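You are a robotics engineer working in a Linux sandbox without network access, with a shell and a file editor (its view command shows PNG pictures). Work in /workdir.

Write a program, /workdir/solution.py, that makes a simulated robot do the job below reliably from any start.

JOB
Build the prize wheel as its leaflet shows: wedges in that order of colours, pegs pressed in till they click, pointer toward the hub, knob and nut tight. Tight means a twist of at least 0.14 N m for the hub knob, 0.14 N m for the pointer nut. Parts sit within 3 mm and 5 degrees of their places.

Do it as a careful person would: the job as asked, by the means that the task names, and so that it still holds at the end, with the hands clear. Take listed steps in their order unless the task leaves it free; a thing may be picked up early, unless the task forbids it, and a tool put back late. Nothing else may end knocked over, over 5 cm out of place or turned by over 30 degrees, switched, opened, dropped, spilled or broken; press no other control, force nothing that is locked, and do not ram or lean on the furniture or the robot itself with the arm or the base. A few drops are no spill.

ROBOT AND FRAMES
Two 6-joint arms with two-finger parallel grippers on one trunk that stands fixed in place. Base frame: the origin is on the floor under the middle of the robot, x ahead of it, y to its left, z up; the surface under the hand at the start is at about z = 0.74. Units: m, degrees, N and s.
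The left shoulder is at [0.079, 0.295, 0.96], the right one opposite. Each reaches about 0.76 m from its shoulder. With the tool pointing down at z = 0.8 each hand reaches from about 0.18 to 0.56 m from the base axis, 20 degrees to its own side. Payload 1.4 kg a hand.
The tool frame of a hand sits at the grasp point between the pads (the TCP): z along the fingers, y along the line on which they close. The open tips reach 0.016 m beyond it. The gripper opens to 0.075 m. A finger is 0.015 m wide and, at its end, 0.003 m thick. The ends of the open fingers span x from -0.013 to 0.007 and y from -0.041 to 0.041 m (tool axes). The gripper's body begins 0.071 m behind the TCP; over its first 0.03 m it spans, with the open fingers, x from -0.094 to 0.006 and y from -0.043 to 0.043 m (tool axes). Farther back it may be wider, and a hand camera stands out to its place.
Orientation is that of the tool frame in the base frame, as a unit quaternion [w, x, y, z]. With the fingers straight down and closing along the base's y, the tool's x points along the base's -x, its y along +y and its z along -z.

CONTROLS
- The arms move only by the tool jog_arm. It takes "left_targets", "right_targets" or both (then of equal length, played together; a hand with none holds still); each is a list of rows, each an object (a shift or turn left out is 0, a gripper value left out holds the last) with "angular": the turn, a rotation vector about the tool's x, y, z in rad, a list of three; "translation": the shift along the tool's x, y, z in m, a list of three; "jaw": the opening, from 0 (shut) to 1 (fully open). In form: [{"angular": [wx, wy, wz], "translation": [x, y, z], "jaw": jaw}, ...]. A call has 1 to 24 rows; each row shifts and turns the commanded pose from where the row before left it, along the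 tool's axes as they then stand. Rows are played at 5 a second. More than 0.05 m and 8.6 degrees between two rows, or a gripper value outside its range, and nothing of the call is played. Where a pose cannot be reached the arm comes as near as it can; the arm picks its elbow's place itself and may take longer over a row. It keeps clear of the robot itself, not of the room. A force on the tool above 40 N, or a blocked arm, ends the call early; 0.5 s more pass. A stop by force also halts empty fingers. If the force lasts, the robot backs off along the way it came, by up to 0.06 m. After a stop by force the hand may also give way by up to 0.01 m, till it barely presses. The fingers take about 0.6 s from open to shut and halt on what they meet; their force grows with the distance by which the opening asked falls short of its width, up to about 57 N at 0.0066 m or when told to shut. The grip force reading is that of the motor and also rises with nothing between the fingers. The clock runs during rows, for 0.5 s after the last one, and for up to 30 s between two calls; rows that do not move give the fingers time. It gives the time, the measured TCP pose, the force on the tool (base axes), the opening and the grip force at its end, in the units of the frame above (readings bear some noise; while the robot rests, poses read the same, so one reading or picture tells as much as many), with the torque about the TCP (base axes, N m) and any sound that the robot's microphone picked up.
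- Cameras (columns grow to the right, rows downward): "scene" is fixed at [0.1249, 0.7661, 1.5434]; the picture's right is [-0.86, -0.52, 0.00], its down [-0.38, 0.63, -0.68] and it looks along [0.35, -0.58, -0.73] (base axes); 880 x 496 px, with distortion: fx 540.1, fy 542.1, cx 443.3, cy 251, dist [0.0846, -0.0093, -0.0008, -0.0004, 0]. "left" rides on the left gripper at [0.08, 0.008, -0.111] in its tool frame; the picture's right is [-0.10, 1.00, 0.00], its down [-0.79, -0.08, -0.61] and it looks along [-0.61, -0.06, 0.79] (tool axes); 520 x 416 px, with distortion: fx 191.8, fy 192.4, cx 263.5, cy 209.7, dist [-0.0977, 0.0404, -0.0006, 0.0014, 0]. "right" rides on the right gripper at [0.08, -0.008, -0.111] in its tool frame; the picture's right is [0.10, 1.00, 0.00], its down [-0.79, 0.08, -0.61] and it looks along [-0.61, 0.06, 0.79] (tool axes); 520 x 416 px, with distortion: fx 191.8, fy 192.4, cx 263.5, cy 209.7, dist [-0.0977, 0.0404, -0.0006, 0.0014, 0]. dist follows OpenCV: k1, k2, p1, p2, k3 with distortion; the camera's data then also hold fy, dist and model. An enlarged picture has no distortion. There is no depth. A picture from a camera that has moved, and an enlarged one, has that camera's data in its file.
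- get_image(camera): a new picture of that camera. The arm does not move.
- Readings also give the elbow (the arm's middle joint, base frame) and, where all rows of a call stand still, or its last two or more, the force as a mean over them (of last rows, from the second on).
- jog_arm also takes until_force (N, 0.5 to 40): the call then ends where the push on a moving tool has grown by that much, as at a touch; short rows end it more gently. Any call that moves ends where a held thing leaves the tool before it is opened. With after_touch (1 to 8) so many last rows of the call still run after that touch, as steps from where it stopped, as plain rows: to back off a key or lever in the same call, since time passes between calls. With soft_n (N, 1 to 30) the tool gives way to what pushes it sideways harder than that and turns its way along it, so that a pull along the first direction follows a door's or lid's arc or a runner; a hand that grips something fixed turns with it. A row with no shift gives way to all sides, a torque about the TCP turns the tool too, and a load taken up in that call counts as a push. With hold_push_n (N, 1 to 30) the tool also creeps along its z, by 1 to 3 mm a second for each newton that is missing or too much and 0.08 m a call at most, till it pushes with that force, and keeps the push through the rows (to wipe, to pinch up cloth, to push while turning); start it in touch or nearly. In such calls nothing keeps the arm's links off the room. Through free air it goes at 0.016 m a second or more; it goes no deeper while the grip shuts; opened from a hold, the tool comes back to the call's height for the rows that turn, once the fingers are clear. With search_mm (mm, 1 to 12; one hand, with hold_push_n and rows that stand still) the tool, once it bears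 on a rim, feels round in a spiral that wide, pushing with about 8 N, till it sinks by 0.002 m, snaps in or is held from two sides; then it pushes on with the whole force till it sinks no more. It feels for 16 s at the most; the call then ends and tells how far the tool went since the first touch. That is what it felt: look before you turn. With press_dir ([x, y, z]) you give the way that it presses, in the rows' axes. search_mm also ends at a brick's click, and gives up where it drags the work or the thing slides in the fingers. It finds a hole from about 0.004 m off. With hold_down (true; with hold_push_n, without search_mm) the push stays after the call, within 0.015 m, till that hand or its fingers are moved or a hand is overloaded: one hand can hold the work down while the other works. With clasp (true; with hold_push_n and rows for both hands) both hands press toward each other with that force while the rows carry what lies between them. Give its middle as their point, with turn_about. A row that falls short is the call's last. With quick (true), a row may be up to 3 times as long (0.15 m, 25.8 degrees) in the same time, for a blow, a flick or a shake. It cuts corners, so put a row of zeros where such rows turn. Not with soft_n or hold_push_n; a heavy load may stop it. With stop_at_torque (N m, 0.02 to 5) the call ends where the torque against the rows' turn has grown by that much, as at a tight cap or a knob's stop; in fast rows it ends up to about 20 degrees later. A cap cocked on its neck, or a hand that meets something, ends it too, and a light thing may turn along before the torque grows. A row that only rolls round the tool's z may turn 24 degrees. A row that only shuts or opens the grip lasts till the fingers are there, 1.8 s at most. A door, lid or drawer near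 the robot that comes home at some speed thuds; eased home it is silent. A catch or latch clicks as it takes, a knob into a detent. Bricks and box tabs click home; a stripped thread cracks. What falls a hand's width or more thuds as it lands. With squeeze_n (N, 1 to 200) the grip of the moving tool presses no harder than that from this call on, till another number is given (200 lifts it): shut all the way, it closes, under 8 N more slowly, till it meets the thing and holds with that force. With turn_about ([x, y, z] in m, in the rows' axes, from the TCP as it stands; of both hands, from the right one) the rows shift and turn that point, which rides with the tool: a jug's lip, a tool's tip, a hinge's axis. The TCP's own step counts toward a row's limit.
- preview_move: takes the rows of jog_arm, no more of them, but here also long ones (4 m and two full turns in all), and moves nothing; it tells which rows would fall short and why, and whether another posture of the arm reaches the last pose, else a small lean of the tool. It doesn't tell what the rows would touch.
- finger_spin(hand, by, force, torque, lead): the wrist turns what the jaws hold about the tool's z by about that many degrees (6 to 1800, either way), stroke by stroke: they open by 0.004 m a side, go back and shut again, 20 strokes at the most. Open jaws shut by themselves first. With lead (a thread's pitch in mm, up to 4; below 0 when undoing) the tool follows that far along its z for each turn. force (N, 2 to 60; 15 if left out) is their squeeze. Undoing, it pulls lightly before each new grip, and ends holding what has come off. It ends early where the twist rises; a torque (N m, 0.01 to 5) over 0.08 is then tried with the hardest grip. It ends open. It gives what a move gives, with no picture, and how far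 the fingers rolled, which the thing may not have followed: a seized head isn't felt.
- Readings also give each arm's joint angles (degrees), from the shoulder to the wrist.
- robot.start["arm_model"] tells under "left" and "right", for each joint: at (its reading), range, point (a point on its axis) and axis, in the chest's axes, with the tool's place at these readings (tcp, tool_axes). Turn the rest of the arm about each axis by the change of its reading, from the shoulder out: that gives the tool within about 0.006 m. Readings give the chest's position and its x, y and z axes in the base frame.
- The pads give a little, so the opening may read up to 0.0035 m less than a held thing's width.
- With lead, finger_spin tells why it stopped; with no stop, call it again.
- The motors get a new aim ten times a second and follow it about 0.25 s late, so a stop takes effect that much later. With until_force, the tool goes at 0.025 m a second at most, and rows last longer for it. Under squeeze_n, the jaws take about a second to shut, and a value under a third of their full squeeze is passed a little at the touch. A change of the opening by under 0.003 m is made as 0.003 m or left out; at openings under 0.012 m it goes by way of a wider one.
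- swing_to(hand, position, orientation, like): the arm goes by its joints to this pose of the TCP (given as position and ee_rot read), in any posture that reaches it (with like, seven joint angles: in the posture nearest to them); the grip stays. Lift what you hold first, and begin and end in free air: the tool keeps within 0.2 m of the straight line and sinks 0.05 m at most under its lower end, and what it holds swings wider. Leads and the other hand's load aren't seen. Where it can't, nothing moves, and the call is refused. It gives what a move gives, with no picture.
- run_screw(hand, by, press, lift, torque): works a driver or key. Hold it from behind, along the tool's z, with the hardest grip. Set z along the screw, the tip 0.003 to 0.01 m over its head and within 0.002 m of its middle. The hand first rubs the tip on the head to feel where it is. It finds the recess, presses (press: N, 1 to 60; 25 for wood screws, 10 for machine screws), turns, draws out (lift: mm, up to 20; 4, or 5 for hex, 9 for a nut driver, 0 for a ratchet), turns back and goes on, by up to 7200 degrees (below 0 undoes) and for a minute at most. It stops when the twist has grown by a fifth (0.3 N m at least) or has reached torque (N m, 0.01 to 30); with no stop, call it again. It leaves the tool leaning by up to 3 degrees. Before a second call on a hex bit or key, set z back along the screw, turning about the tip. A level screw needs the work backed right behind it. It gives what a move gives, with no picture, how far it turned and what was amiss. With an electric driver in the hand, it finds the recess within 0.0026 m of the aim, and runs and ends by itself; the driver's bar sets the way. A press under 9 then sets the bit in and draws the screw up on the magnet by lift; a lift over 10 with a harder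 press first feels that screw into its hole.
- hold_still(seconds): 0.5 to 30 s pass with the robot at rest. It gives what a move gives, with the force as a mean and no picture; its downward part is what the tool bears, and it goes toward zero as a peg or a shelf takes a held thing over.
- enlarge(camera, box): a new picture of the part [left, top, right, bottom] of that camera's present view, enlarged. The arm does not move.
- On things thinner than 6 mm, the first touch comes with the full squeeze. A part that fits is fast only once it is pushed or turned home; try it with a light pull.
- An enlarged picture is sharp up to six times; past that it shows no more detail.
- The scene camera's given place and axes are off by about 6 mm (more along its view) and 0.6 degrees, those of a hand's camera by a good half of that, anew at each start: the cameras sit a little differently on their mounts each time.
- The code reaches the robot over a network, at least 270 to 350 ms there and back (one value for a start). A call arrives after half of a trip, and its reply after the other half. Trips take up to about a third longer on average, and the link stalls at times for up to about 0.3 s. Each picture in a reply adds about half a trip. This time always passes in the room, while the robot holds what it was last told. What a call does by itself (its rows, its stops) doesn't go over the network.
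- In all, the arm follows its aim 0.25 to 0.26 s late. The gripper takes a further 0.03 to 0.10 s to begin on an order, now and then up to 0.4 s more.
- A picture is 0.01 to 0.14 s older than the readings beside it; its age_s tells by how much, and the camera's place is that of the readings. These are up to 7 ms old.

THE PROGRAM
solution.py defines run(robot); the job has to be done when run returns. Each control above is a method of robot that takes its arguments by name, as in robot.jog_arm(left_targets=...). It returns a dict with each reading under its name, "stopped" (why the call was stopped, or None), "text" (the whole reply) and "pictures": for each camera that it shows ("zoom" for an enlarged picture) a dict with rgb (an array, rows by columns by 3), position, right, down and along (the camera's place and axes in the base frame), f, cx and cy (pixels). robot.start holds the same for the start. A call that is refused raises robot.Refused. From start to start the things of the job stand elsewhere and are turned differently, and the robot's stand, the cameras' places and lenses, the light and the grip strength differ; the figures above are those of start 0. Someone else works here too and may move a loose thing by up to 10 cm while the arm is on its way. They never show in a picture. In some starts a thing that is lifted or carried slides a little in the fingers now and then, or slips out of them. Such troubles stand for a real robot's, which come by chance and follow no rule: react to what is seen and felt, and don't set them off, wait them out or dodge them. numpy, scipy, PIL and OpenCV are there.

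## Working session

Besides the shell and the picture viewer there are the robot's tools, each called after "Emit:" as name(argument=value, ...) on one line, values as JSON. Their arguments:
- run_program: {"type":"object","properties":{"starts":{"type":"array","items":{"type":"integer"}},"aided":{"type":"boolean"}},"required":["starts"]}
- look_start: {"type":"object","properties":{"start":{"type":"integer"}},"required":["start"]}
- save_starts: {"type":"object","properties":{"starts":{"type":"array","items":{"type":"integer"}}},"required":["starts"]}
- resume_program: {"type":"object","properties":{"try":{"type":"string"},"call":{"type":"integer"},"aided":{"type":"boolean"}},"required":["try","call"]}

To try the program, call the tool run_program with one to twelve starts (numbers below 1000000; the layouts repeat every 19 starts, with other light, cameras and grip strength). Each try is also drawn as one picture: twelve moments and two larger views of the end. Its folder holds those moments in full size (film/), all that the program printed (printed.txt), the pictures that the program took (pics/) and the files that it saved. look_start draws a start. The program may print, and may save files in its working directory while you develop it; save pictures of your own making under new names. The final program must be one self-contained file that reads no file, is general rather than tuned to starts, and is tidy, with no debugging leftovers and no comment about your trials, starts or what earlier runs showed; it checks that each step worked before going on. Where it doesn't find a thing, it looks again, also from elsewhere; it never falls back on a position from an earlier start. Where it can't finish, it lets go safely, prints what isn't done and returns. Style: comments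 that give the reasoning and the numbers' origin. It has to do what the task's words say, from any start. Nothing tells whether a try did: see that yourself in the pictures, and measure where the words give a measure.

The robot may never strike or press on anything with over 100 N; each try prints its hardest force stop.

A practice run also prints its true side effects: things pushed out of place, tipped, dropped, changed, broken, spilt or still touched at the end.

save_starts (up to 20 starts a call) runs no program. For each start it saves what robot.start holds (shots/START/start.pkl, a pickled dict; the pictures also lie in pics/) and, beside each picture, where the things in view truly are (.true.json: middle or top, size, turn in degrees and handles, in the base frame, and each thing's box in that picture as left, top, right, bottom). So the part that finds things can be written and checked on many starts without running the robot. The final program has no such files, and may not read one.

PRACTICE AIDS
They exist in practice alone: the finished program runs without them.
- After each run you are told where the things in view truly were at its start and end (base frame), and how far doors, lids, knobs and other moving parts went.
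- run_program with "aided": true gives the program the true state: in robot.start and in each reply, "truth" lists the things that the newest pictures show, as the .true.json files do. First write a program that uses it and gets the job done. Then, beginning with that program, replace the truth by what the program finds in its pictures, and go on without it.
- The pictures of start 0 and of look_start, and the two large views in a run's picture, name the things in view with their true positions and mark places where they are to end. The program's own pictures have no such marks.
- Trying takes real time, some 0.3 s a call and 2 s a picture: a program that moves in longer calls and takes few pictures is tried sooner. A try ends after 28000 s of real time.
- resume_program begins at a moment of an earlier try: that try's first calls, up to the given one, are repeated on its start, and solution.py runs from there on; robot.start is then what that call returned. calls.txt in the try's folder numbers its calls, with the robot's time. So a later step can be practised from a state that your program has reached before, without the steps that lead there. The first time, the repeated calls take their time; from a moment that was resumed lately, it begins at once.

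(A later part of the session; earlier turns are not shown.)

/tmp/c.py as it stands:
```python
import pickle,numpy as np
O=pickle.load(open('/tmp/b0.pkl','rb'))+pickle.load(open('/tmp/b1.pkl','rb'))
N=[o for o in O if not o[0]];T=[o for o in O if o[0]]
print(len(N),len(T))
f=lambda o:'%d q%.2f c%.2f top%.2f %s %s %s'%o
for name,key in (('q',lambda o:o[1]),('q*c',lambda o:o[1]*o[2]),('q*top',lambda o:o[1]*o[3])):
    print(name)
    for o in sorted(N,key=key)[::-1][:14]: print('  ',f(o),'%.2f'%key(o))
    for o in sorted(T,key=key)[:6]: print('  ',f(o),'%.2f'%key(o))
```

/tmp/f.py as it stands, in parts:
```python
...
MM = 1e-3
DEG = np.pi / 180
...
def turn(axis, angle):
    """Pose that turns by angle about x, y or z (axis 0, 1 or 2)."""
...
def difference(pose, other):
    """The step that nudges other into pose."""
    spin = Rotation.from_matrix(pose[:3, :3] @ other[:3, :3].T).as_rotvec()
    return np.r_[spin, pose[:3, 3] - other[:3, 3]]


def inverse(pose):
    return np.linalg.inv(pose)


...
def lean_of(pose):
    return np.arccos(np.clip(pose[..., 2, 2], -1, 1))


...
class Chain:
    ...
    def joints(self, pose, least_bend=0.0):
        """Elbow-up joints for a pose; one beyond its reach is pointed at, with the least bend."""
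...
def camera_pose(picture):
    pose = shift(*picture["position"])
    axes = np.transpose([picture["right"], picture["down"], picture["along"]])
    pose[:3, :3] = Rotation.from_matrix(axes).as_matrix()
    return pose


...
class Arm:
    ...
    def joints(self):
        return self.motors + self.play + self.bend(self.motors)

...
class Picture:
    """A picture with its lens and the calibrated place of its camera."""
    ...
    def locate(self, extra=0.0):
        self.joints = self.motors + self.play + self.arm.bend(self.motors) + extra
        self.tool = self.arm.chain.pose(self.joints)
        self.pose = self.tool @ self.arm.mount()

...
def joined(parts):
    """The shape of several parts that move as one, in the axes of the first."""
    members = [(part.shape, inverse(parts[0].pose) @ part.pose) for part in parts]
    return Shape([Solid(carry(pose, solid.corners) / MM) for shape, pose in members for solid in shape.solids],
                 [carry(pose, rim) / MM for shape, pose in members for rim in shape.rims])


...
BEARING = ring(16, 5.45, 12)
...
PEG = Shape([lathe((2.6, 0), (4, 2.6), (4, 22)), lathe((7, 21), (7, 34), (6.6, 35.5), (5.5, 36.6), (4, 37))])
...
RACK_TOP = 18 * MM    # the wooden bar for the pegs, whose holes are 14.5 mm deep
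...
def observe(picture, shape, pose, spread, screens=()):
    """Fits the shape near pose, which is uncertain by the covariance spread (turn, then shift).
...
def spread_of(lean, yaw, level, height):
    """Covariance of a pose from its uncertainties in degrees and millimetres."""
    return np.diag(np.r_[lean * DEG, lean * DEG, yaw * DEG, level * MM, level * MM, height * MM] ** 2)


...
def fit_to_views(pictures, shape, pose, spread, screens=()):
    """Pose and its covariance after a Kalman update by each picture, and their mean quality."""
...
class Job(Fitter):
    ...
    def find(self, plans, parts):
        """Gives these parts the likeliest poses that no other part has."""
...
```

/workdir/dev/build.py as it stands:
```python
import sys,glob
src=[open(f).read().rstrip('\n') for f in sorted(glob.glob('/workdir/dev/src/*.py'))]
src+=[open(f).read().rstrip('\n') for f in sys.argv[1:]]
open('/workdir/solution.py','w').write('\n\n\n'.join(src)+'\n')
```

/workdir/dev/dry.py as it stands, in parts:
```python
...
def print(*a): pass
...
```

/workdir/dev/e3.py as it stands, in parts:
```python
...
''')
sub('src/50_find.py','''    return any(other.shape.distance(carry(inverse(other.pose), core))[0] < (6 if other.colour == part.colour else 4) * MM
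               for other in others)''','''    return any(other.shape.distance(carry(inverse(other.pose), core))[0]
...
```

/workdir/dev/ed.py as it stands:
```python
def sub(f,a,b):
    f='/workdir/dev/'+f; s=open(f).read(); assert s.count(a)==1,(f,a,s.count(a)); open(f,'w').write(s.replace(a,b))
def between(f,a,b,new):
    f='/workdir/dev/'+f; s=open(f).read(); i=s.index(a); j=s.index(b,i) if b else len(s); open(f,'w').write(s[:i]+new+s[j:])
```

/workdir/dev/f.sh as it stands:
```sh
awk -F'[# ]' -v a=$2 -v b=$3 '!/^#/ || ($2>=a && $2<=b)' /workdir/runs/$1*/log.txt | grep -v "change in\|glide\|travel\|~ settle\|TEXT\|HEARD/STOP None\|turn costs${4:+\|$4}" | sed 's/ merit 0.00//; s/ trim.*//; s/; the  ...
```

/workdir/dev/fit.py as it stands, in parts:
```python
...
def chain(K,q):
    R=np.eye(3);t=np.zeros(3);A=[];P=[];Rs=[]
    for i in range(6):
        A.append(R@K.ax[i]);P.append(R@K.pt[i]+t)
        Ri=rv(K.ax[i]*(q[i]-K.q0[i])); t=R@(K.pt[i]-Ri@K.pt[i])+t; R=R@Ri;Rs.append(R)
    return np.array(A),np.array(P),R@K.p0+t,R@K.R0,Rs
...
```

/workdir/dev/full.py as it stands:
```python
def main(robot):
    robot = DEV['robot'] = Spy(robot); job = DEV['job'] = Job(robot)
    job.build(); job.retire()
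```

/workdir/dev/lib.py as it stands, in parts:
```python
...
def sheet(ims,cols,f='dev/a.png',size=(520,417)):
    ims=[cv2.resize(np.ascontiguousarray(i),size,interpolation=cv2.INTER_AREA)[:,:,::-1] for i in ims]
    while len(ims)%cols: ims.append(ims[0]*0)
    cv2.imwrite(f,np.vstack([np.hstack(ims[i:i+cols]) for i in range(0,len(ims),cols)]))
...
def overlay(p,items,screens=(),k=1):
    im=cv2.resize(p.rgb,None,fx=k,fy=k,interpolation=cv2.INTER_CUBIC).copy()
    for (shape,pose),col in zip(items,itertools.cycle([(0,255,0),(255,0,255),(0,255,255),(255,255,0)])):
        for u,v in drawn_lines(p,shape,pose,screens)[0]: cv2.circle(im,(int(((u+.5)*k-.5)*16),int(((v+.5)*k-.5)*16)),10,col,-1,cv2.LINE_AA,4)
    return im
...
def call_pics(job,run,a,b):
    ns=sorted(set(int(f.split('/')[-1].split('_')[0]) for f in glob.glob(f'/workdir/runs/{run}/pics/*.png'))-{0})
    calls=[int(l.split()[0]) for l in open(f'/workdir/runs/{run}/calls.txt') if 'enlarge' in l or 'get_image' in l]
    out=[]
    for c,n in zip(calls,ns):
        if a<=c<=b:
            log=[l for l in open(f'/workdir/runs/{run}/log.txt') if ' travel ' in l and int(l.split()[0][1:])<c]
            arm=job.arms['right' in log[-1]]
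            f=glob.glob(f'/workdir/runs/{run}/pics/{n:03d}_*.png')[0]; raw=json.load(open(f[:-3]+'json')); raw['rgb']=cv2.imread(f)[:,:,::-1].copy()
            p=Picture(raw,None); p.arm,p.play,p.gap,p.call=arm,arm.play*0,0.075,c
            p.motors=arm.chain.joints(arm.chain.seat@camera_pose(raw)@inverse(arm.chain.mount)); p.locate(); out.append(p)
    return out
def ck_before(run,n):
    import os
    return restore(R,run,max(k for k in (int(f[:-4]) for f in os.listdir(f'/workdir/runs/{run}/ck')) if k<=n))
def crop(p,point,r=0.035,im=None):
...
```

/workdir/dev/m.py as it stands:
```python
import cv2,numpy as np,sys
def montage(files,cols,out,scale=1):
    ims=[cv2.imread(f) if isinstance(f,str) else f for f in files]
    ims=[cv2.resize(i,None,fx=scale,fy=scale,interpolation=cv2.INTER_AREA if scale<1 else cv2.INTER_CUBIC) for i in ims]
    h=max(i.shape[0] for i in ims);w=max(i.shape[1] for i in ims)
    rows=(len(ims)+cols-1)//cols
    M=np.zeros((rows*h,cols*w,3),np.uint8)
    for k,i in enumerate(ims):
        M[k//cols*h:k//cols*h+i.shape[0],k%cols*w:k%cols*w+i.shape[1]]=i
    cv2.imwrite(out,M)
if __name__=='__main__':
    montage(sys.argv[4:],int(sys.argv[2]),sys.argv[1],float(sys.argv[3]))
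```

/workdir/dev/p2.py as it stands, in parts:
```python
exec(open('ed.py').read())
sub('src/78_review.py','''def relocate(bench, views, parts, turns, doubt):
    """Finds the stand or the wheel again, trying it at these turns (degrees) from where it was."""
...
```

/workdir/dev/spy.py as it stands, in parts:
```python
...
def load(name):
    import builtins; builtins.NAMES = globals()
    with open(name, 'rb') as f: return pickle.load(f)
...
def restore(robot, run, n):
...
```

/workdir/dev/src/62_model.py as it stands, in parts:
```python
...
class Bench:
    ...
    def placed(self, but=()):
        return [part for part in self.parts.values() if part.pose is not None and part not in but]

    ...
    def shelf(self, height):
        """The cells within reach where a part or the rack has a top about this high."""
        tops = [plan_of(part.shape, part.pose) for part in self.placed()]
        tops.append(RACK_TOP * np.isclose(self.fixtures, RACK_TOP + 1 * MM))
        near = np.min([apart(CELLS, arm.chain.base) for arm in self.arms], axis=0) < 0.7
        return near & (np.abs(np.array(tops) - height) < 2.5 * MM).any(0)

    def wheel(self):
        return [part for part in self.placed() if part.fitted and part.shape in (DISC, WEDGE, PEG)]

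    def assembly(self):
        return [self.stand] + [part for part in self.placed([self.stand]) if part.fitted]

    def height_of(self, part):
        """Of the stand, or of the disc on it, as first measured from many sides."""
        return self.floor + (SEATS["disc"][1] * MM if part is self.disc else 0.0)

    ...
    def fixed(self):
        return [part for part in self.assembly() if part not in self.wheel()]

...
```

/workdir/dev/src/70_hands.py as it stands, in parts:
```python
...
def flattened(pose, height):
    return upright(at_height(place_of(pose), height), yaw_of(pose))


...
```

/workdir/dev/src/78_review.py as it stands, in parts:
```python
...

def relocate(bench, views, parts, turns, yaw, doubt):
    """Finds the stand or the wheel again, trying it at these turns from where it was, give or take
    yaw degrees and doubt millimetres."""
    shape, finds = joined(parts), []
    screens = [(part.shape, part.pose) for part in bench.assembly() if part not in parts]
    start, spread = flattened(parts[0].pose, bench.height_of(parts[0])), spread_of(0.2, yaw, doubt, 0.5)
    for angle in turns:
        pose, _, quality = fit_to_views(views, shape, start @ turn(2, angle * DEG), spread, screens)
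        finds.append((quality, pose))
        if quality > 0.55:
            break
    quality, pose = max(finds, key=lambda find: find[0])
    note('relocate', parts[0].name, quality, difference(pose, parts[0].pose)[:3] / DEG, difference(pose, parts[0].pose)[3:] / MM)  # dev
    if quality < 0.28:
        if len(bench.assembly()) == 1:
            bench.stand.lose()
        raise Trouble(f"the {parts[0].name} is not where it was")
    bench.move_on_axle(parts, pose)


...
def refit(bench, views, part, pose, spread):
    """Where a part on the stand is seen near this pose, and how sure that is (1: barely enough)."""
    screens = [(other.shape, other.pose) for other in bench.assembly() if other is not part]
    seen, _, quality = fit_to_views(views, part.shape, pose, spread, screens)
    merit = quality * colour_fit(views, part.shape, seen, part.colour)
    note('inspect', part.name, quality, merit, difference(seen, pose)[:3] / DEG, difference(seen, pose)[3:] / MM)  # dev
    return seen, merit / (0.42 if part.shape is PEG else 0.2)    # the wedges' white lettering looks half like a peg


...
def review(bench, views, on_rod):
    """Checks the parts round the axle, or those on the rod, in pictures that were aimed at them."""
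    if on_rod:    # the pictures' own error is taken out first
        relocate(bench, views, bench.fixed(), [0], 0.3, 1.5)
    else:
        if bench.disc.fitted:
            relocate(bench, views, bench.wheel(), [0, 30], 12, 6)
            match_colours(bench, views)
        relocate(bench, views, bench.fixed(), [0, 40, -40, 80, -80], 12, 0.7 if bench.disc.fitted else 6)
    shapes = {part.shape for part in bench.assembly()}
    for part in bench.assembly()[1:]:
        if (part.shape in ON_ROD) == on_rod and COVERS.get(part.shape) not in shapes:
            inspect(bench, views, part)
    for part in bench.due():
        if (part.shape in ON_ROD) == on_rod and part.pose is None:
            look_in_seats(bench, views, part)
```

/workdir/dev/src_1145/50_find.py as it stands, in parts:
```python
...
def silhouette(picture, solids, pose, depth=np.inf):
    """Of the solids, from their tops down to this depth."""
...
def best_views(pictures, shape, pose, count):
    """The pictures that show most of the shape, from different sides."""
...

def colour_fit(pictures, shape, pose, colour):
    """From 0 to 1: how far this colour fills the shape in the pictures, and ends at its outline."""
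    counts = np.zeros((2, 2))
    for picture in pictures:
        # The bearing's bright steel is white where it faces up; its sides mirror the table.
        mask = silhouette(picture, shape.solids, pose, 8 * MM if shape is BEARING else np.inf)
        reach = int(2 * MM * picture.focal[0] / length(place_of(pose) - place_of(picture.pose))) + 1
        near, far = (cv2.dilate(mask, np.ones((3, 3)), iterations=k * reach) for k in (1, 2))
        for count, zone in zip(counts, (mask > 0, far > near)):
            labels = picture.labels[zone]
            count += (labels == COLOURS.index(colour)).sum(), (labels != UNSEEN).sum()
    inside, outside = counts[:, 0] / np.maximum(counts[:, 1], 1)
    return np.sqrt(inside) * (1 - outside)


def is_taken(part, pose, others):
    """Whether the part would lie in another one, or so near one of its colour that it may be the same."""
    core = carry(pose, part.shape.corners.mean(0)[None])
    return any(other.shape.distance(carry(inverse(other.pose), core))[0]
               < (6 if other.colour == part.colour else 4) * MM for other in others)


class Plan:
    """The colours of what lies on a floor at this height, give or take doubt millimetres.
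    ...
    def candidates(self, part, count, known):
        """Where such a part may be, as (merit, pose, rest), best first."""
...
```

```bash
cd /workdir; sed -i "s/N=\[o for o in O if not o\[0\]\]/N=[o for o in O if not o[0] and (o[4]!='052_start57' or o[5]<590)]/" /tmp/c.py; python3 /tmp/c.py; sed -n 40,66p dev/src/44_kinds.py
```

```text
504 261
q
   0 q0.40 c0.28 top0.00 051_start48 412 0 0.40
   0 q0.39 c0.17 top0.00 052_start56 661 14 0.39
   0 q0.38 c0.34 top0.06 052_start61 377 14 0.38
   0 q0.36 c0.26 top0.00 052_start69 362 0 0.36
   0 q0.36 c0.00 top0.00 051_start51 344 14 0.36
   0 q0.35 c0.24 top0.01 052_start55 628 14 0.35
   0 q0.33 c0.12 top0.02 051_start46 407 14 0.33
   0 q0.32 c0.08 top0.01 052_start66 465 14 0.32
   0 q0.32 c0.20 top0.01 052_start57 446 14 0.32
   0 q0.32 c0.12 top0.00 052_start61 377 14 0.32
   0 q0.31 c0.31 top0.00 051_start41 375 0 0.31
   0 q0.31 c0.27 top0.11 052_start58 362 0 0.31
   0 q0.31 c0.33 top0.00 051_start46 533 14 0.31
   0 q0.30 c0.17 top0.02 052_start57 404 14 0.30
   1 q0.58 c0.78 top0.89 052_start58 485 peg 4 0.58
   1 q0.58 c0.55 top0.89 051_start48 710 peg 6 0.58
   1 q0.59 c0.79 top0.89 052_start57 1480 peg 2 0.59
   1 q0.60 c0.84 top0.95 052_start58 669 peg 2 0.60
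   1 q0.60 c0.52 top0.86 052_start56 753 peg 6 0.60
   1 q0.61 c0.78 top0.86 052_start55 663 peg 3 0.61
q*c
   0 q0.29 c0.44 top0.04 051_start44 478 14 0.13
   0 q0.38 c0.34 top0.06 052_start61 377 14 0.13
   0 q0.30 c0.42 top0.14 052_start58 362 14 0.13
   0 q0.30 c0.41 top0.00 051_start54 529 14 0.12
   0 q0.40 c0.28 top0.00 051_start48 412 0 0.11
   0 q0.29 c0.37 top0.03 051_start45 315 14 0.11
   0 q0.27 c0.39 top0.33 052_start57 446 14 0.11
   0 q0.25 c0.42 top0.38 051_start54 529 0 0.11
   0 q0.27 c0.38 top0.13 052_start55 460 14 0.10
   0 q0.29 c0.36 top0.07 052_start58 536 14 0.10
   0 q0.30 c0.34 top0.18 051_start54 361 0 0.10
   0 q0.31 c0.33 top0.00 051_start46 533 14 0.10
   0 q0.23 c0.43 top0.34 051_start54 529 10 0.10
   0 q0.27 c0.36 top0.11 051_start41 507 14 0.10
   1 q0.60 c0.52 top0.86 052_start56 753 peg 6 0.32
   1 q0.58 c0.55 top0.89 051_start48 710 peg 6 0.32
   1 q0.61 c0.64 top0.83 051_start41 687 peg 6 0.39
   1 q0.65 c0.68 top0.87 051_start41 507 peg 5 0.44
   1 q0.58 c0.78 top0.89 052_start58 485 peg 4 0.45
   1 q0.76 c0.60 top0.86 052_start57 907 peg 3 0.46
q*top
   0 q0.25 c0.42 top0.38 051_start54 529 0 0.10
   0 q0.27 c0.39 top0.33 052_start57 446 14 0.09
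   0 q0.23 c0.43 top0.34 051_start54 529 10 0.08
   0 q0.22 c0.39 top0.30 051_start44 357 0 0.07
   0 q0.20 c0.40 top0.30 051_start44 357 10 0.06
   0 q0.24 c0.38 top0.24 051_start46 407 10 0.06
   0 q0.24 c0.36 top0.23 052_start61 377 14 0.06
   0 q0.30 c0.34 top0.18 051_start54 361 0 0.05
   0 q0.21 c0.33 top0.25 051_start51 344 10 0.05
   0 q0.24 c0.36 top0.21 051_start46 407 14 0.05
   0 q0.19 c0.37 top0.26 051_start51 344 14 0.05
   0 q0.23 c0.32 top0.20 052_start57 404 10 0.05
   0 q0.27 c0.30 top0.17 052_start57 446 10 0.05
   0 q0.25 c0.34 top0.18 051_start44 357 14 0.04
   1 q0.61 c0.64 top0.83 051_start41 687 peg 6 0.51
   1 q0.60 c0.52 top0.86 052_start56 753 peg 6 0.52
   1 q0.58 c0.78 top0.89 052_start58 485 peg 4 0.52
   1 q0.58 c0.55 top0.89 051_start48 710 peg 6 0.52
   1 q0.61 c0.78 top0.86 052_start55 663 peg 3 0.52
   1 q0.61 c0.79 top0.86 052_start57 1361 peg 2 0.52

def lying(height, middle, lean=90):
    """A round part on its side: the point this far up its axis is at that height."""
    return shift(z=height * MM) @ turn(1, lean * DEG) @ shift(z=-middle * MM)


class Part:
    """One piece of the kit. period is the turn about its z that maps it onto itself (0: any)."""

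    def __init__(self, name, shape, colour, period, rests):
        self.name, self.shape, self.colour, self.period, self.rests = name, shape, colour, period, rests
        self.pose = None       # where it is, or None while that is not known or it is held
        self.rest = rests[0]
        self.fitted = False    # whether it is in its place on the stand
        self.fast = False      # whether a peg has clicked, or a thread is tight
        self.strokes = 0       # given to its thread so far
        self.lost_at = []      # the places where it went missing
        self.sought = 0        # searches that were in vain since then

    def lose(self, place=None):
        self.lost_at.append(place_of(self.pose) if place is None else place)
        self.pose, self.fitted, self.fast, self.strokes, self.sought = None, False, False, 0, 0

    def merit_needed(self, pose):
        """For a find to count. Corners of other things reach 0.5, so the first search for a part that
        went missing asks for that much; and for more at a place where it has been missed before."""
        missed = sum(apart(place, place_of(pose)) < 10 * MM for place in self.lost_at)
```

```bash
cd /workdir/dev; cp -r src src_1410; cat > /tmp/e.py <<'E'
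exec(open('ed.py').read())
sub('src/50_find.py','''        mask = silhouette(picture, shape.solids, pose, 8 * MM if shape is BEARING else np.inf)
''','''        mask = face = silhouette(picture, shape.solids, pose, 8 * MM if shape is BEARING else np.inf)
        if shape is PEG and lean_of(pose) < 30 * DEG:    # its shank is hidden, and its sides are tinted by what it stands in
            face = silhouette(picture, shape.solids[1:], pose, 4 * MM)
''')
sub('src/50_find.py','zip(counts, (mask > 0, far > near))','zip(counts, (face > 0, far > near))')
sub('src/78_review.py',"merit / (0.42 if part.shape is PEG else 0.2)    # the wedges' white lettering looks half like a peg","merit / (0.3 if part.shape is PEG else 0.2)    # the white lettering on a wedge reaches 0.16 as a peg")
E
python3 /tmp/e.py; cd ..; W=200 bash dev/f.sh 052_start61 1045 1145 | grep -v " T " | grep -v "inspect"
```

```text
#1049 held pointer q 0.84 [-0.6 -0.0 -0.2] [-0.1 -0.6 0.1]
#1050 sight stand q 0.72 [-0.2 -0.0 -0.8] [-2.0 0.4 -1.0]
#1052 settle [-0.4 0.6 -1.0]
#1053 probe sunk 0.74 [-0.1 0.5] [-7.1 6.0 -0.6]
#1054 probe sunk 4.89 [-0.8 1.1] [-2.5 1.4 -0.1]
#1055 lower 14.81 -> 0.65 push 0.00 [0.1 0.2] 3.30
#1058 spot pointer q 0.76 merit 0.63 [-9.8 -1.1 -0.2] [0.1 -0.2 2.6]
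#1058 CHECKPOINT
#1067 relocate disc 0.59 [-0.1 -0.0 -0.1] [0.5 0.6 -0.8]
#1067 relocate stand 0.41 [0.4 0.3 14.1] [-0.0 -0.1 0.7]
#1076 relocate stand 0.07 [-0.0 -0.0 -0.0] [0.0 0.0 0.0]
#1076 TROUBLE the stand is not where it was
#1079 CHECKPOINT
#1088 relocate disc 0.59 [0.0 -0.0 0.1] [0.3 0.2 0.1]
#1088 relocate stand 0.43 [-0.0 -0.1 1.4] [0.1 -0.2 0.1]
#1097 relocate stand 0.08 [-0.0 0.0 -0.0] [0.0 0.0 -0.0]
#1097 TROUBLE the stand is not where it was
#1100 CHECKPOINT
#1109 relocate disc 0.60 [0.1 0.0 -0.1] [-0.5 0.6 -0.3]
#1109 relocate stand 0.40 [0.1 0.1 6.0] [0.2 -0.2 -0.1]
#1118 relocate stand 0.11 [-0.1 -0.1 0.0] [0.0 0.0 0.0]
#1118 TROUBLE the stand is not where it was
#1121 CHECKPOINT
#1130 relocate disc 0.59 [-0.1 -0.0 -0.1] [0.0 -0.2 0.2]
#1130 relocate stand 0.50 [-0.2 -0.2 -21.4] [0.2 -0.2 0.3]
#1139 relocate stand 0.40 [-0.2 -0.2 0.4] [-0.1 -0.5 -0.2]
#1139 CHECKPOINT
#1139 PLAN nut right cost 1.01 final True tilt 0.00 width 21.00 span 21.00
#1144 spot nut q 0.69 merit 0.67 [0.0 -0.3 0.7] [-0.7 0.4 1.1]
```

```bash
cd /workdir; cat > /tmp/a.py <<'E'
exec(open('/workdir/dev/lib.py').read())
note=lambda *a,**k:None
run='052_start61'
job=ck_before(run,1058)
P=call_pics(job,run,1059,1076)
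b=job.bench
parts=b.fixed();shape=joined(parts)
screens=[(p.shape,p.pose) for p in b.assembly() if p not in parts]
sheet([overlay(p,[(shape,parts[0].pose)],screens+[(p.hand,p.tool)]) for p in P],3)
start=flattened(parts[0].pose,b.height_of(parts[0]))
for views in (P[:3],P[3:]):
  for yaw in (1,3,12):
    for a in (0,14):
        print(yaw,a,[ '%.2f %.1f'%(s.quality,difference(s.pose,start)[2]/DEG) for s in (observe(p,shape,start@turn(2,a*DEG),spread_of(.2,yaw,.9,.5),[(p.hand,p.tool)]+screens) for p in views)])
E
python3 /tmp/a.py; grep -h "relocate" runs/05[12]*/log.txt | awk '{print $2,$3,$4,$7}' | tr -d ']' | sort -k3 -n | head -40 | tr '\n' ';'
```

```text
1 0 ['0.55 0.3', '0.45 -0.3', '0.47 -0.1']
1 14 ['0.60 14.5', '0.28 15.0', '0.39 14.2']
3 0 ['0.55 0.3', '0.45 -0.3', '0.47 -0.1']
3 14 ['0.62 17.4', '0.28 15.1', '0.41 16.1']
12 0 ['0.55 0.4', '0.46 -0.5', '0.47 -0.0']
12 14 ['0.59 16.1', '0.46 -0.5', '0.47 -0.0']
1 0 ['0.45 0.9', '0.39 0.4', '0.39 0.5']
1 14 ['0.05 13.3', '0.06 13.2', '0.09 11.5']
3 0 ['0.44 0.9', '0.39 0.4', '0.39 0.6']
3 14 ['0.07 5.6', '0.07 6.1', '0.18 3.0']
12 0 ['0.45 1.0', '0.39 0.4', '0.39 0.5']
12 14 ['0.45 1.0', '0.38 0.3', '0.40 0.3']
relocate stand 0.07 -0.0;relocate stand 0.08 -0.0;relocate stand 0.11 0.0;relocate disc 0.20 30.0;relocate disc 0.21 30.0;relocate disc 0.22 30.0;relocate disc 0.23 8.9;relocate disc 0.24 9.3;relocate disc 0.29 6.2;relocate stand 0.31 -0.2;relocate disc 0.34 -1.5;relocate stand 0.40 0.3;relocate stand 0.40 0.4;relocate stand 0.40 6.0;relocate stand 0.41 0.0;relocate stand 0.41 0.2;relocate stand 0.41 0.4;relocate stand 0.41 0.4;relocate stand 0.41 14.1;relocate stand 0.42 -0.1;relocate stand 0.42 0.1;relocate stand 0.42 0.2;relocate stand 0.43 -0.0;relocate stand 0.43 -0.1;relocate stand 0.43 1.4;relocate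 stand 0.44 0.3;relocate disc 0.45 0.8;relocate stand 0.45 -0.8;relocate stand 0.46 -0.0;relocate stand 0.47 -0.0;relocate stand 0.47 -0.1;relocate stand 0.47 -0.1;relocate stand 0.47 -0.2;relocate stand 0.47 -0.2;relocate stand 0.48 -0.2;relocate stand 0.48 0.2;relocate stand 0.48 1.0;relocate disc 0.49 -1.0;relocate disc 0.49 -1.2;relocate stand 0.49 -0.1;
```

View /workdir/dev/a.png

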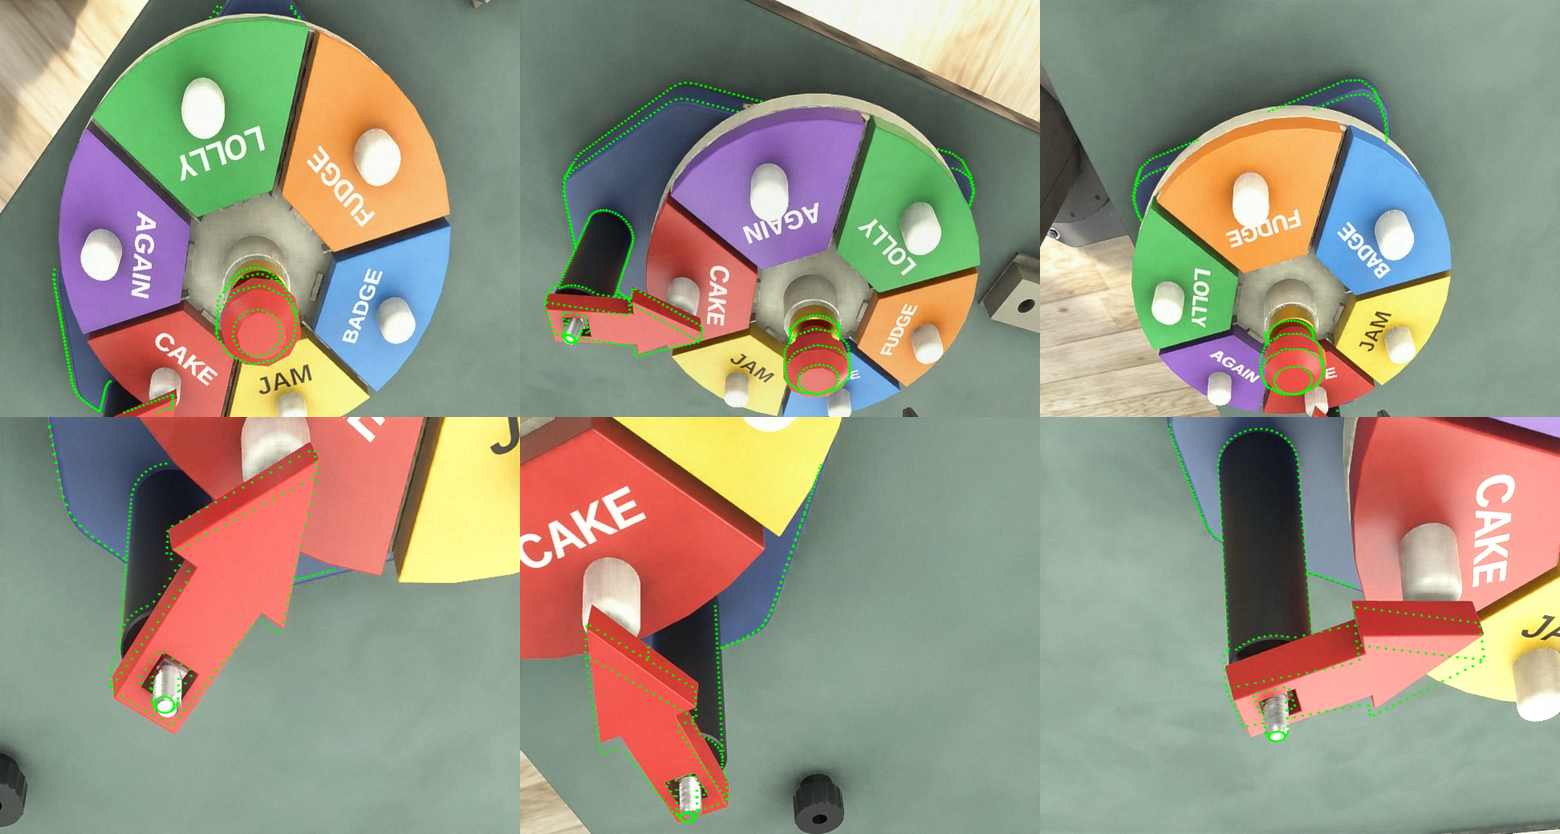

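```bash
cd /workdir/dev; cat > /tmp/e.py <<'E'
exec(open('ed.py').read())
between('src/78_review.py','def relocate(',"    note('relocate'",'''def relocate(bench, views, parts, guesses, doubt):
    """Finds the stand or the wheel again, within doubt millimetres of where it was. A guess is a
    turn and its uncertainty, in degrees."""
    shape, start, finds = joined(parts), flattened(parts[0].pose, bench.height_of(parts[0])), []
    screens = [(part.shape, part.pose) for part in bench.assembly() if part not in parts]
    for angle, yaw in guesses:
        spread = spread_of(0.2, yaw, doubt, 0.5)
        pose, _, quality = fit_to_views(views, shape, start @ turn(2, angle * DEG), spread, screens)
        finds.append((quality - 0.003 * yaw, quality, pose))    # a wide search meets more edges by chance
        if quality > 0.55:
            break
    _, quality, pose = max(finds, key=lambda find: find[0])
''')
sub('src/78_review.py',"relocate(bench, views, bench.fixed(), [0], 0.3, 1.5)","relocate(bench, views, bench.fixed(), [(0, 0.3), (0, 10)], 1.5)")
sub('src/78_review.py',"bench.wheel(), [0, 30], 12, 6)","bench.wheel(), [(0, 12), (30, 12)], 6)")
sub('src/78_review.py',"        relocate(bench, views, bench.fixed(), [0, 40, -40, 80, -80], 12, 0.7 if bench.disc.fitted else 6)","""        guesses = [(0, 1)] + [(angle, 12) for angle in (0, 40, -40, 80, -80)]
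        relocate(bench, views, bench.fixed(), guesses, 0.7 if bench.disc.fitted else 6)""")
E
python3 /tmp/e.py; sed -n 17,42p src/78_review.py; cd ..; for a in "059 59 612 640" "0 62 665 690" "0 68 685 710"; do set -- $a; echo == $2; W=170 bash dev/f.sh 052_start$2 $3 $4 | grep -v "inspect"; done
```

```text
def relocate(bench, views, parts, guesses, doubt):
    """Finds the stand or the wheel again, within doubt millimetres of where it was. A guess is a
    turn and its uncertainty, in degrees."""
    shape, start, finds = joined(parts), flattened(parts[0].pose, bench.height_of(parts[0])), []
    screens = [(part.shape, part.pose) for part in bench.assembly() if part not in parts]
    for angle, yaw in guesses:
        spread = spread_of(0.2, yaw, doubt, 0.5)
        pose, _, quality = fit_to_views(views, shape, start @ turn(2, angle * DEG), spread, screens)
        finds.append((quality - 0.003 * yaw, quality, pose))    # a wide search meets more edges by chance
        if quality > 0.55:
            break
    _, quality, pose = max(finds, key=lambda find: find[0])
    note('relocate', parts[0].name, quality, difference(pose, parts[0].pose)[:3] / DEG, difference(pose, parts[0].pose)[3:] / MM)  # dev
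    if quality < 0.28:
        if len(bench.assembly()) == 1:
            bench.stand.lose()
        raise Trouble(f"the {parts[0].name} is not where it was")
    bench.move_on_axle(parts, pose)


def match_colours(bench, views):
    """The wheel's edges look alike at six turns; the colours tell which one it stands at."""
    wheel, poses = bench.wheel(), bench.disc.pose @ turn(2, np.arange(6) * 60 * DEG)
    wedges = [(part, inverse(bench.disc.pose) @ part.pose) for part in wheel if part.shape is WEDGE]
== 59
#612 settle [0.1 -0.0 -1.0]
#613 gap 12.60 of 14.00
#613 lean [0.7 -0.1 0.0] [0.1 0.3 -0.0] foot [-0.8 0.8 8.7]
#614 T disc(411,-32,49 y-133 t2) wedge(373,-72,53 y-133 t2) wedge(427,-85,52 y-73 t2) wedge(465,-45,50 y-12 t2) wedge(448,7,50 y47 t2) wedge(395,20,50 y107 t2) wedge(357,
#614 push 6 [-1.2 0.6 4.0] 9.60
#615 push 14 [-2.1 1.3 2.2] 15.60
#616 T peg(452,13,53 y0 t1)
#616 HEARD/STOP snap None
#616 push 20 [-3.5 2.0 -4.0] 20.10
#617 T wedge(373,-73,51 y-133 t1) wedge(447,7,52 y47 t1) peg(350,-19,54 y0 t1) peg(452,13,56 y0 t1)
#618 T disc(411,-33,49 y-133 t0) wedge(427,-85,51 y-73 t0) wedge(465,-45,51 y-12 t0) wedge(394,20,51 y107 t0) wedge(357,-20,51 y167 t0)
#620 sight disc q 0.69 [0.0 -0.1 -0.0] [0.0 -0.3 -0.1]
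#621 spot peg 5 q 0.98 merit 0.68 [-0.1 -0.1 0.3] [-0.6 0.6 1.5]
#621 CHECKPOINT
#621 PLAN peg 4 left cost 7.94 final False tilt 0.00 width 8.00 span 14.28
#624 spot peg 4 q 0.91 merit 0.90 [0.2 0.3 0.3] [-0.4 -0.2 -0.6]
#626 settle [-1.1 0.3 0.1]
#627 reach peg 4 [-0.7 0.3 0.3]
#628 T peg(357,295,7 y41 t91)
#628 gap 0.00 of 8.00
#628 TROUBLE the fingers did not close on the peg 4
#631 CHECKPOINT
#631 PLAN peg 4 left cost 8.13 final False tilt 0.00 width 8.00 span 23.37
#634 spot peg 4 q 0.13 merit 0.06 [0.0 0.0 5.2] [-1.8 5.0 -0.2]
#634 TROUBLE the peg 4 is not where it was
#637 CHECKPOINT
== 62
#665 HEARD/STOP snap None
#665 push 14 [-2.7 -1.8 -1.9] 14.60
#666 T disc(461,-96,49 y41 t0) wedge(472,-149,51 y-79 t0) wedge(514,-113,51 y-19 t0) wedge(503,-59,51 y41 t0) wedge(451,-42,51 y101 t0) wedge(410,-78,51 y161 t0) wedge(42
#669 sight disc q 0.65 [-0.0 -0.0 -0.1] [-0.3 0.2 -0.0]
#670 spot peg 2 q 0.90 merit 0.64 [0.1 -0.2 -0.1] [-0.5 -0.7 1.2]
#670 CHECKPOINT
#670 PLAN peg 4 left cost 8.39 final False tilt 0.00 width 8.00 span 14.28
#675 spot peg 4 q 0.93 merit 0.91 [0.1 -0.1 -0.3] [-0.4 -0.8 0.6]
#677 settle [-1.6 0.9 -4.6]
#678 settle [-0.3 0.4 -0.4]
#679 reach peg 4 [0.1 0.3 2.7]
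#680 settle [0.3 -0.2 1.0]
#681 T peg(515,97,7 y135 t90)
#681 gap 12.20 of 8.00
#681 TROUBLE the fingers did not close on the peg 4
#684 CHECKPOINT
#684 PLAN peg 4 left cost 8.37 final False tilt 16.00 width 14.00 span 14.00
#687 spot peg 4 q 0.91 merit 0.88 [0.0 -0.0 14.0] [1.4 -1.1 0.5]
#689 settle [0.4 0.0 -1.0]
#690 reach peg 4 [-0.3 0.4 0.7]
== 68
#685 T disc(377,-56,49 y162 t2) wedge(429,-74,50 y-19 t2) wedge(418,-20,52 y42 t2) wedge(366,-3,53 y102 t2) wedge(325,-39,52 y162 t2) wedge(336,-93,50 y-138 t2) wedge(388
#685 push 6 [-0.2 -0.9 6.0] 10.30
#686 HEARD/STOP snap None
#686 push 14 [-0.7 -1.2 -1.1] 14.90
#688 T disc(377,-56,49 y162 t0) wedge(429,-73,51 y-18 t0) wedge(418,-19,51 y42 t0) wedge(366,-3,51 y102 t0) wedge(324,-39,51 y162 t0) wedge(336,-93,51 y-138 t0) wedge(388
#690 sight disc q 0.67 [0.0 0.0 0.3] [-0.8 0.7 -0.2]
#691 spot peg 4 q 0.92 merit 0.74 [-0.1 -0.4 0.9] [-0.3 -0.7 1.5]
#691 CHECKPOINT
#691 PLAN peg 5 left cost 10.35 final False tilt 46.00 width 14.00 span 31.44
#696 spot peg 5 q 0.81 merit 0.74 [0.1 0.0 -0.3] [0.0 -1.2 1.9]
#698 settle [-0.1 1.0 -0.2]
#699 reach peg 5 [-0.8 0.0 2.1]
#700 settle [-0.2 -0.4 1.8]
#701 T peg(659,124,7 y-8 t91)
#701 gap 18.20 of 14.00
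#701 TROUBLE the fingers did not close on the peg 5
#704 CHECKPOINT
#704 PLAN peg 5 left cost 11.15 final False tilt 46.00 width 37.00 span 37.00
#707 spot peg 5 q 0.77 merit 0.73 [-0.1 0.0 -2.4] [-0.5 -0.7 0.1]
#709 settle [-0.1 -0.7 1.7]
#710 reach peg 5 [-0.0 -0.3 3.0]
```

```bash
cd /workdir; cat > /tmp/d.py <<'E'
exec(open('/workdir/dev/lib.py').read())
import os
note=lambda *a,**k:None
new=colour_fit
src=open('/workdir/dev/src_1410/50_find.py').read(); i=src.index('def colour_fit'); exec(src[i:src.index('def is_taken')]); old=colour_fit
for run in sys.argv[1:]:
    cks=sorted(int(f[:-4]) for f in os.listdir(f'/workdir/runs/{run}/ck'))
    job=restore(R,run,cks[1]); b=job.bench
    P=call_pics(job,run,0,cks[1])
    for k,p in enumerate(P):
        if k<26:
            f=sorted(glob.glob(f'/workdir/runs/{run}/pics/*.png'))
    raws=[f for f in sorted(glob.glob(f'/workdir/runs/{run}/pics/*.png')) if not os.path.basename(f).startswith('000')][:26]
    P=[]
    for k,f in enumerate(raws):
        arm=job.arms[k>=13]; raw=json.load(open(f[:-3]+'json')); raw['rgb']=cv2.imread(f)[:,:,::-1].copy()
        p=Picture(raw,None); p.arm,p.play,p.gap=arm,arm.play*0,0.075
        p.motors=arm.chain.joints(arm.chain.seat@camera_pose(raw)@inverse(arm.chain.mount)); p.locate(); P.append(p)
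    pegs=[p for p in b.parts.values() if p.shape is PEG]
    hang=sum(p.rest.hanging for p in pegs if p.pose is not None)
    known=b.placed(pegs)
    for name,fn in (('old',old),('new',new)):
        colour_fit=fn
        plan=Plan(P,RACK_TOP,2,b.shelf(RACK_TOP))
        print(run,name,hang,['%.2f%s'%(m,'h'*r.hanging) for m,pose,r in plan.candidates(pegs[0],6,known)][:10],flush=True)
E
sed -i '/^    P=call_pics/,/f=sorted/d' /tmp/d.py; export OMP_NUM_THREADS=1; (python3 /tmp/d.py 052_start55 052_start56 052_start57 052_start58 052_start59 > /tmp/d0.log 2>&1 &); python3 /tmp/d.py 052_start61 052_start62 052_start66 052_start68 052_start69; sleep 10; cat /tmp/d0.log
```

```text
Traceback (most recent call last):
  File "/tmp/d.py", line 21, in <module>
    print(run,name,hang,['%.2f%s'%(m,'h'*r.hanging) for m,pose,r in plan.candidates(pegs[0],6,known)][:10],flush=True)
                                     ~~~^~~~~~~~~~
TypeError: can't multiply sequence by non-int of type 'numpy.bool'Traceback (most recent call last):
  File "/tmp/d.py", line 21, in <module>
    print(run,name,hang,['%.2f%s'%(m,'h'*r.hanging) for m,pose,r in plan.candidates(pegs[0],6,known)][:10],flush=True)
                                     ~~~^~~~~~~~~~
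TypeError: can't multiply sequence by non-int of type 'numpy.bool'
```

```bash
cd /workdir; sed -i "s/'h'\*r.hanging/'h'*int(r.hanging)/" /tmp/d.py; export OMP_NUM_THREADS=1; (python3 /tmp/d.py 052_start55 052_start56 052_start57 052_start58 052_start59 > /tmp/d0.log 2>&1 &); python3 /tmp/d.py 052_start61 052_start62 052_start66 052_start68 052_start69; sleep 10; cat /tmp/d0.log
```

```text
052_start61 old 0 ['0.16', '0.12', '0.08', '0.04']
052_start61 new 0 ['0.16', '0.12', '0.08', '0.04']
052_start62 old 0 ['0.20', '0.16', '0.16', '0.15', '0.13', '0.06', '0.05']
052_start62 new 0 ['0.20', '0.16', '0.16', '0.15', '0.13', '0.06', '0.05']
052_start66 old 0 ['0.41', '0.29', '0.17', '0.15h', '0.12', '0.09', '0.07']
052_start66 new 0 ['0.41', '0.29', '0.17', '0.12', '0.09', '0.07']
052_start68 old 1 ['0.15', '0.14', '0.14']
052_start68 new 1 ['0.15', '0.14', '0.14']
052_start69 old 0 ['0.13', '0.09', '0.07']
052_start69 new 0 ['0.13', '0.09', '0.07']
052_start55 old 0 ['0.10', '0.05', '0.03']
052_start55 new 0 ['0.10', '0.05', '0.03']
052_start56 old 0 ['0.22', '0.14', '0.07']
052_start56 new 0 ['0.22', '0.14', '0.07']
052_start57 old 0 []
052_start57 new 0 []
052_start58 old 0 ['0.57', '0.26h', '0.14', '0.14h', '0.10', '0.10', '0.09', '0.06', '0.04']
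052_start58 new 0 ['0.57', '0.24h', '0.15h', '0.14', '0.10', '0.10', '0.09', '0.06', '0.04']
052_start59 old 0 ['0.18', '0.18', '0.15', '0.14h', '0.13', '0.09', '0.06']
052_start59 new 0 ['0.18', '0.18', '0.15', '0.13', '0.12h', '0.09', '0.06']
```

```bash
cd /workdir; cat > /tmp/d2.py <<'E'
exec(open('/workdir/dev/lib.py').read())
import os
note=lambda *a,**k:None
new=colour_fit
src=open('/workdir/dev/src_1410/50_find.py').read(); i=src.index('def colour_fit'); exec(src[i:src.index('def is_taken')]); old=colour_fit
for r in sorted(glob.glob('/workdir/runs/05[12]*')):
    run=os.path.basename(r)
    cks=sorted(int(f[:-4]) for f in os.listdir(f'/workdir/runs/{run}/ck'))
    job=restore(R,run,cks[1]); b=job.bench
    pegs=[p for p in b.parts.values() if p.shape is PEG and p.pose is not None and lean_of(p.pose)<0.5]
    if not pegs: continue
    raws=[f for f in sorted(glob.glob(f'/workdir/runs/{run}/pics/*.png')) if not os.path.basename(f).startswith('000')][:26]
    P=[]
    for k,f in enumerate(raws):
        arm=job.arms[k>=13]; raw=json.load(open(f[:-3]+'json')); raw['rgb']=cv2.imread(f)[:,:,::-1].copy()
        p=Picture(raw,None); p.arm,p.play,p.gap=arm,arm.play*0,0.075
        p.motors=arm.chain.joints(arm.chain.seat@camera_pose(raw)@inverse(arm.chain.mount)); p.locate(); P.append(p)
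    print(run,['%.2f>%.2f'%tuple(fn(best_views(P,PEG,p.pose,3),PEG,p.pose,'white') for fn in (old,new)) for p in pegs],flush=True)
E
python3 /tmp/d2.py
```

```text
052_start68 ['0.86>0.93']
```

```bash
cd /workdir; python3 dev/final.py /tmp/final_check.py | tail -5; python3 dev/build.py dev/spy.py dev/full.py; python3 -c "import ast;ast.parse(open('/workdir/solution.py').read())"
```

```text
undefined []
unused local colour_fit count
2524 lines; long: [(1178, 125)]
```

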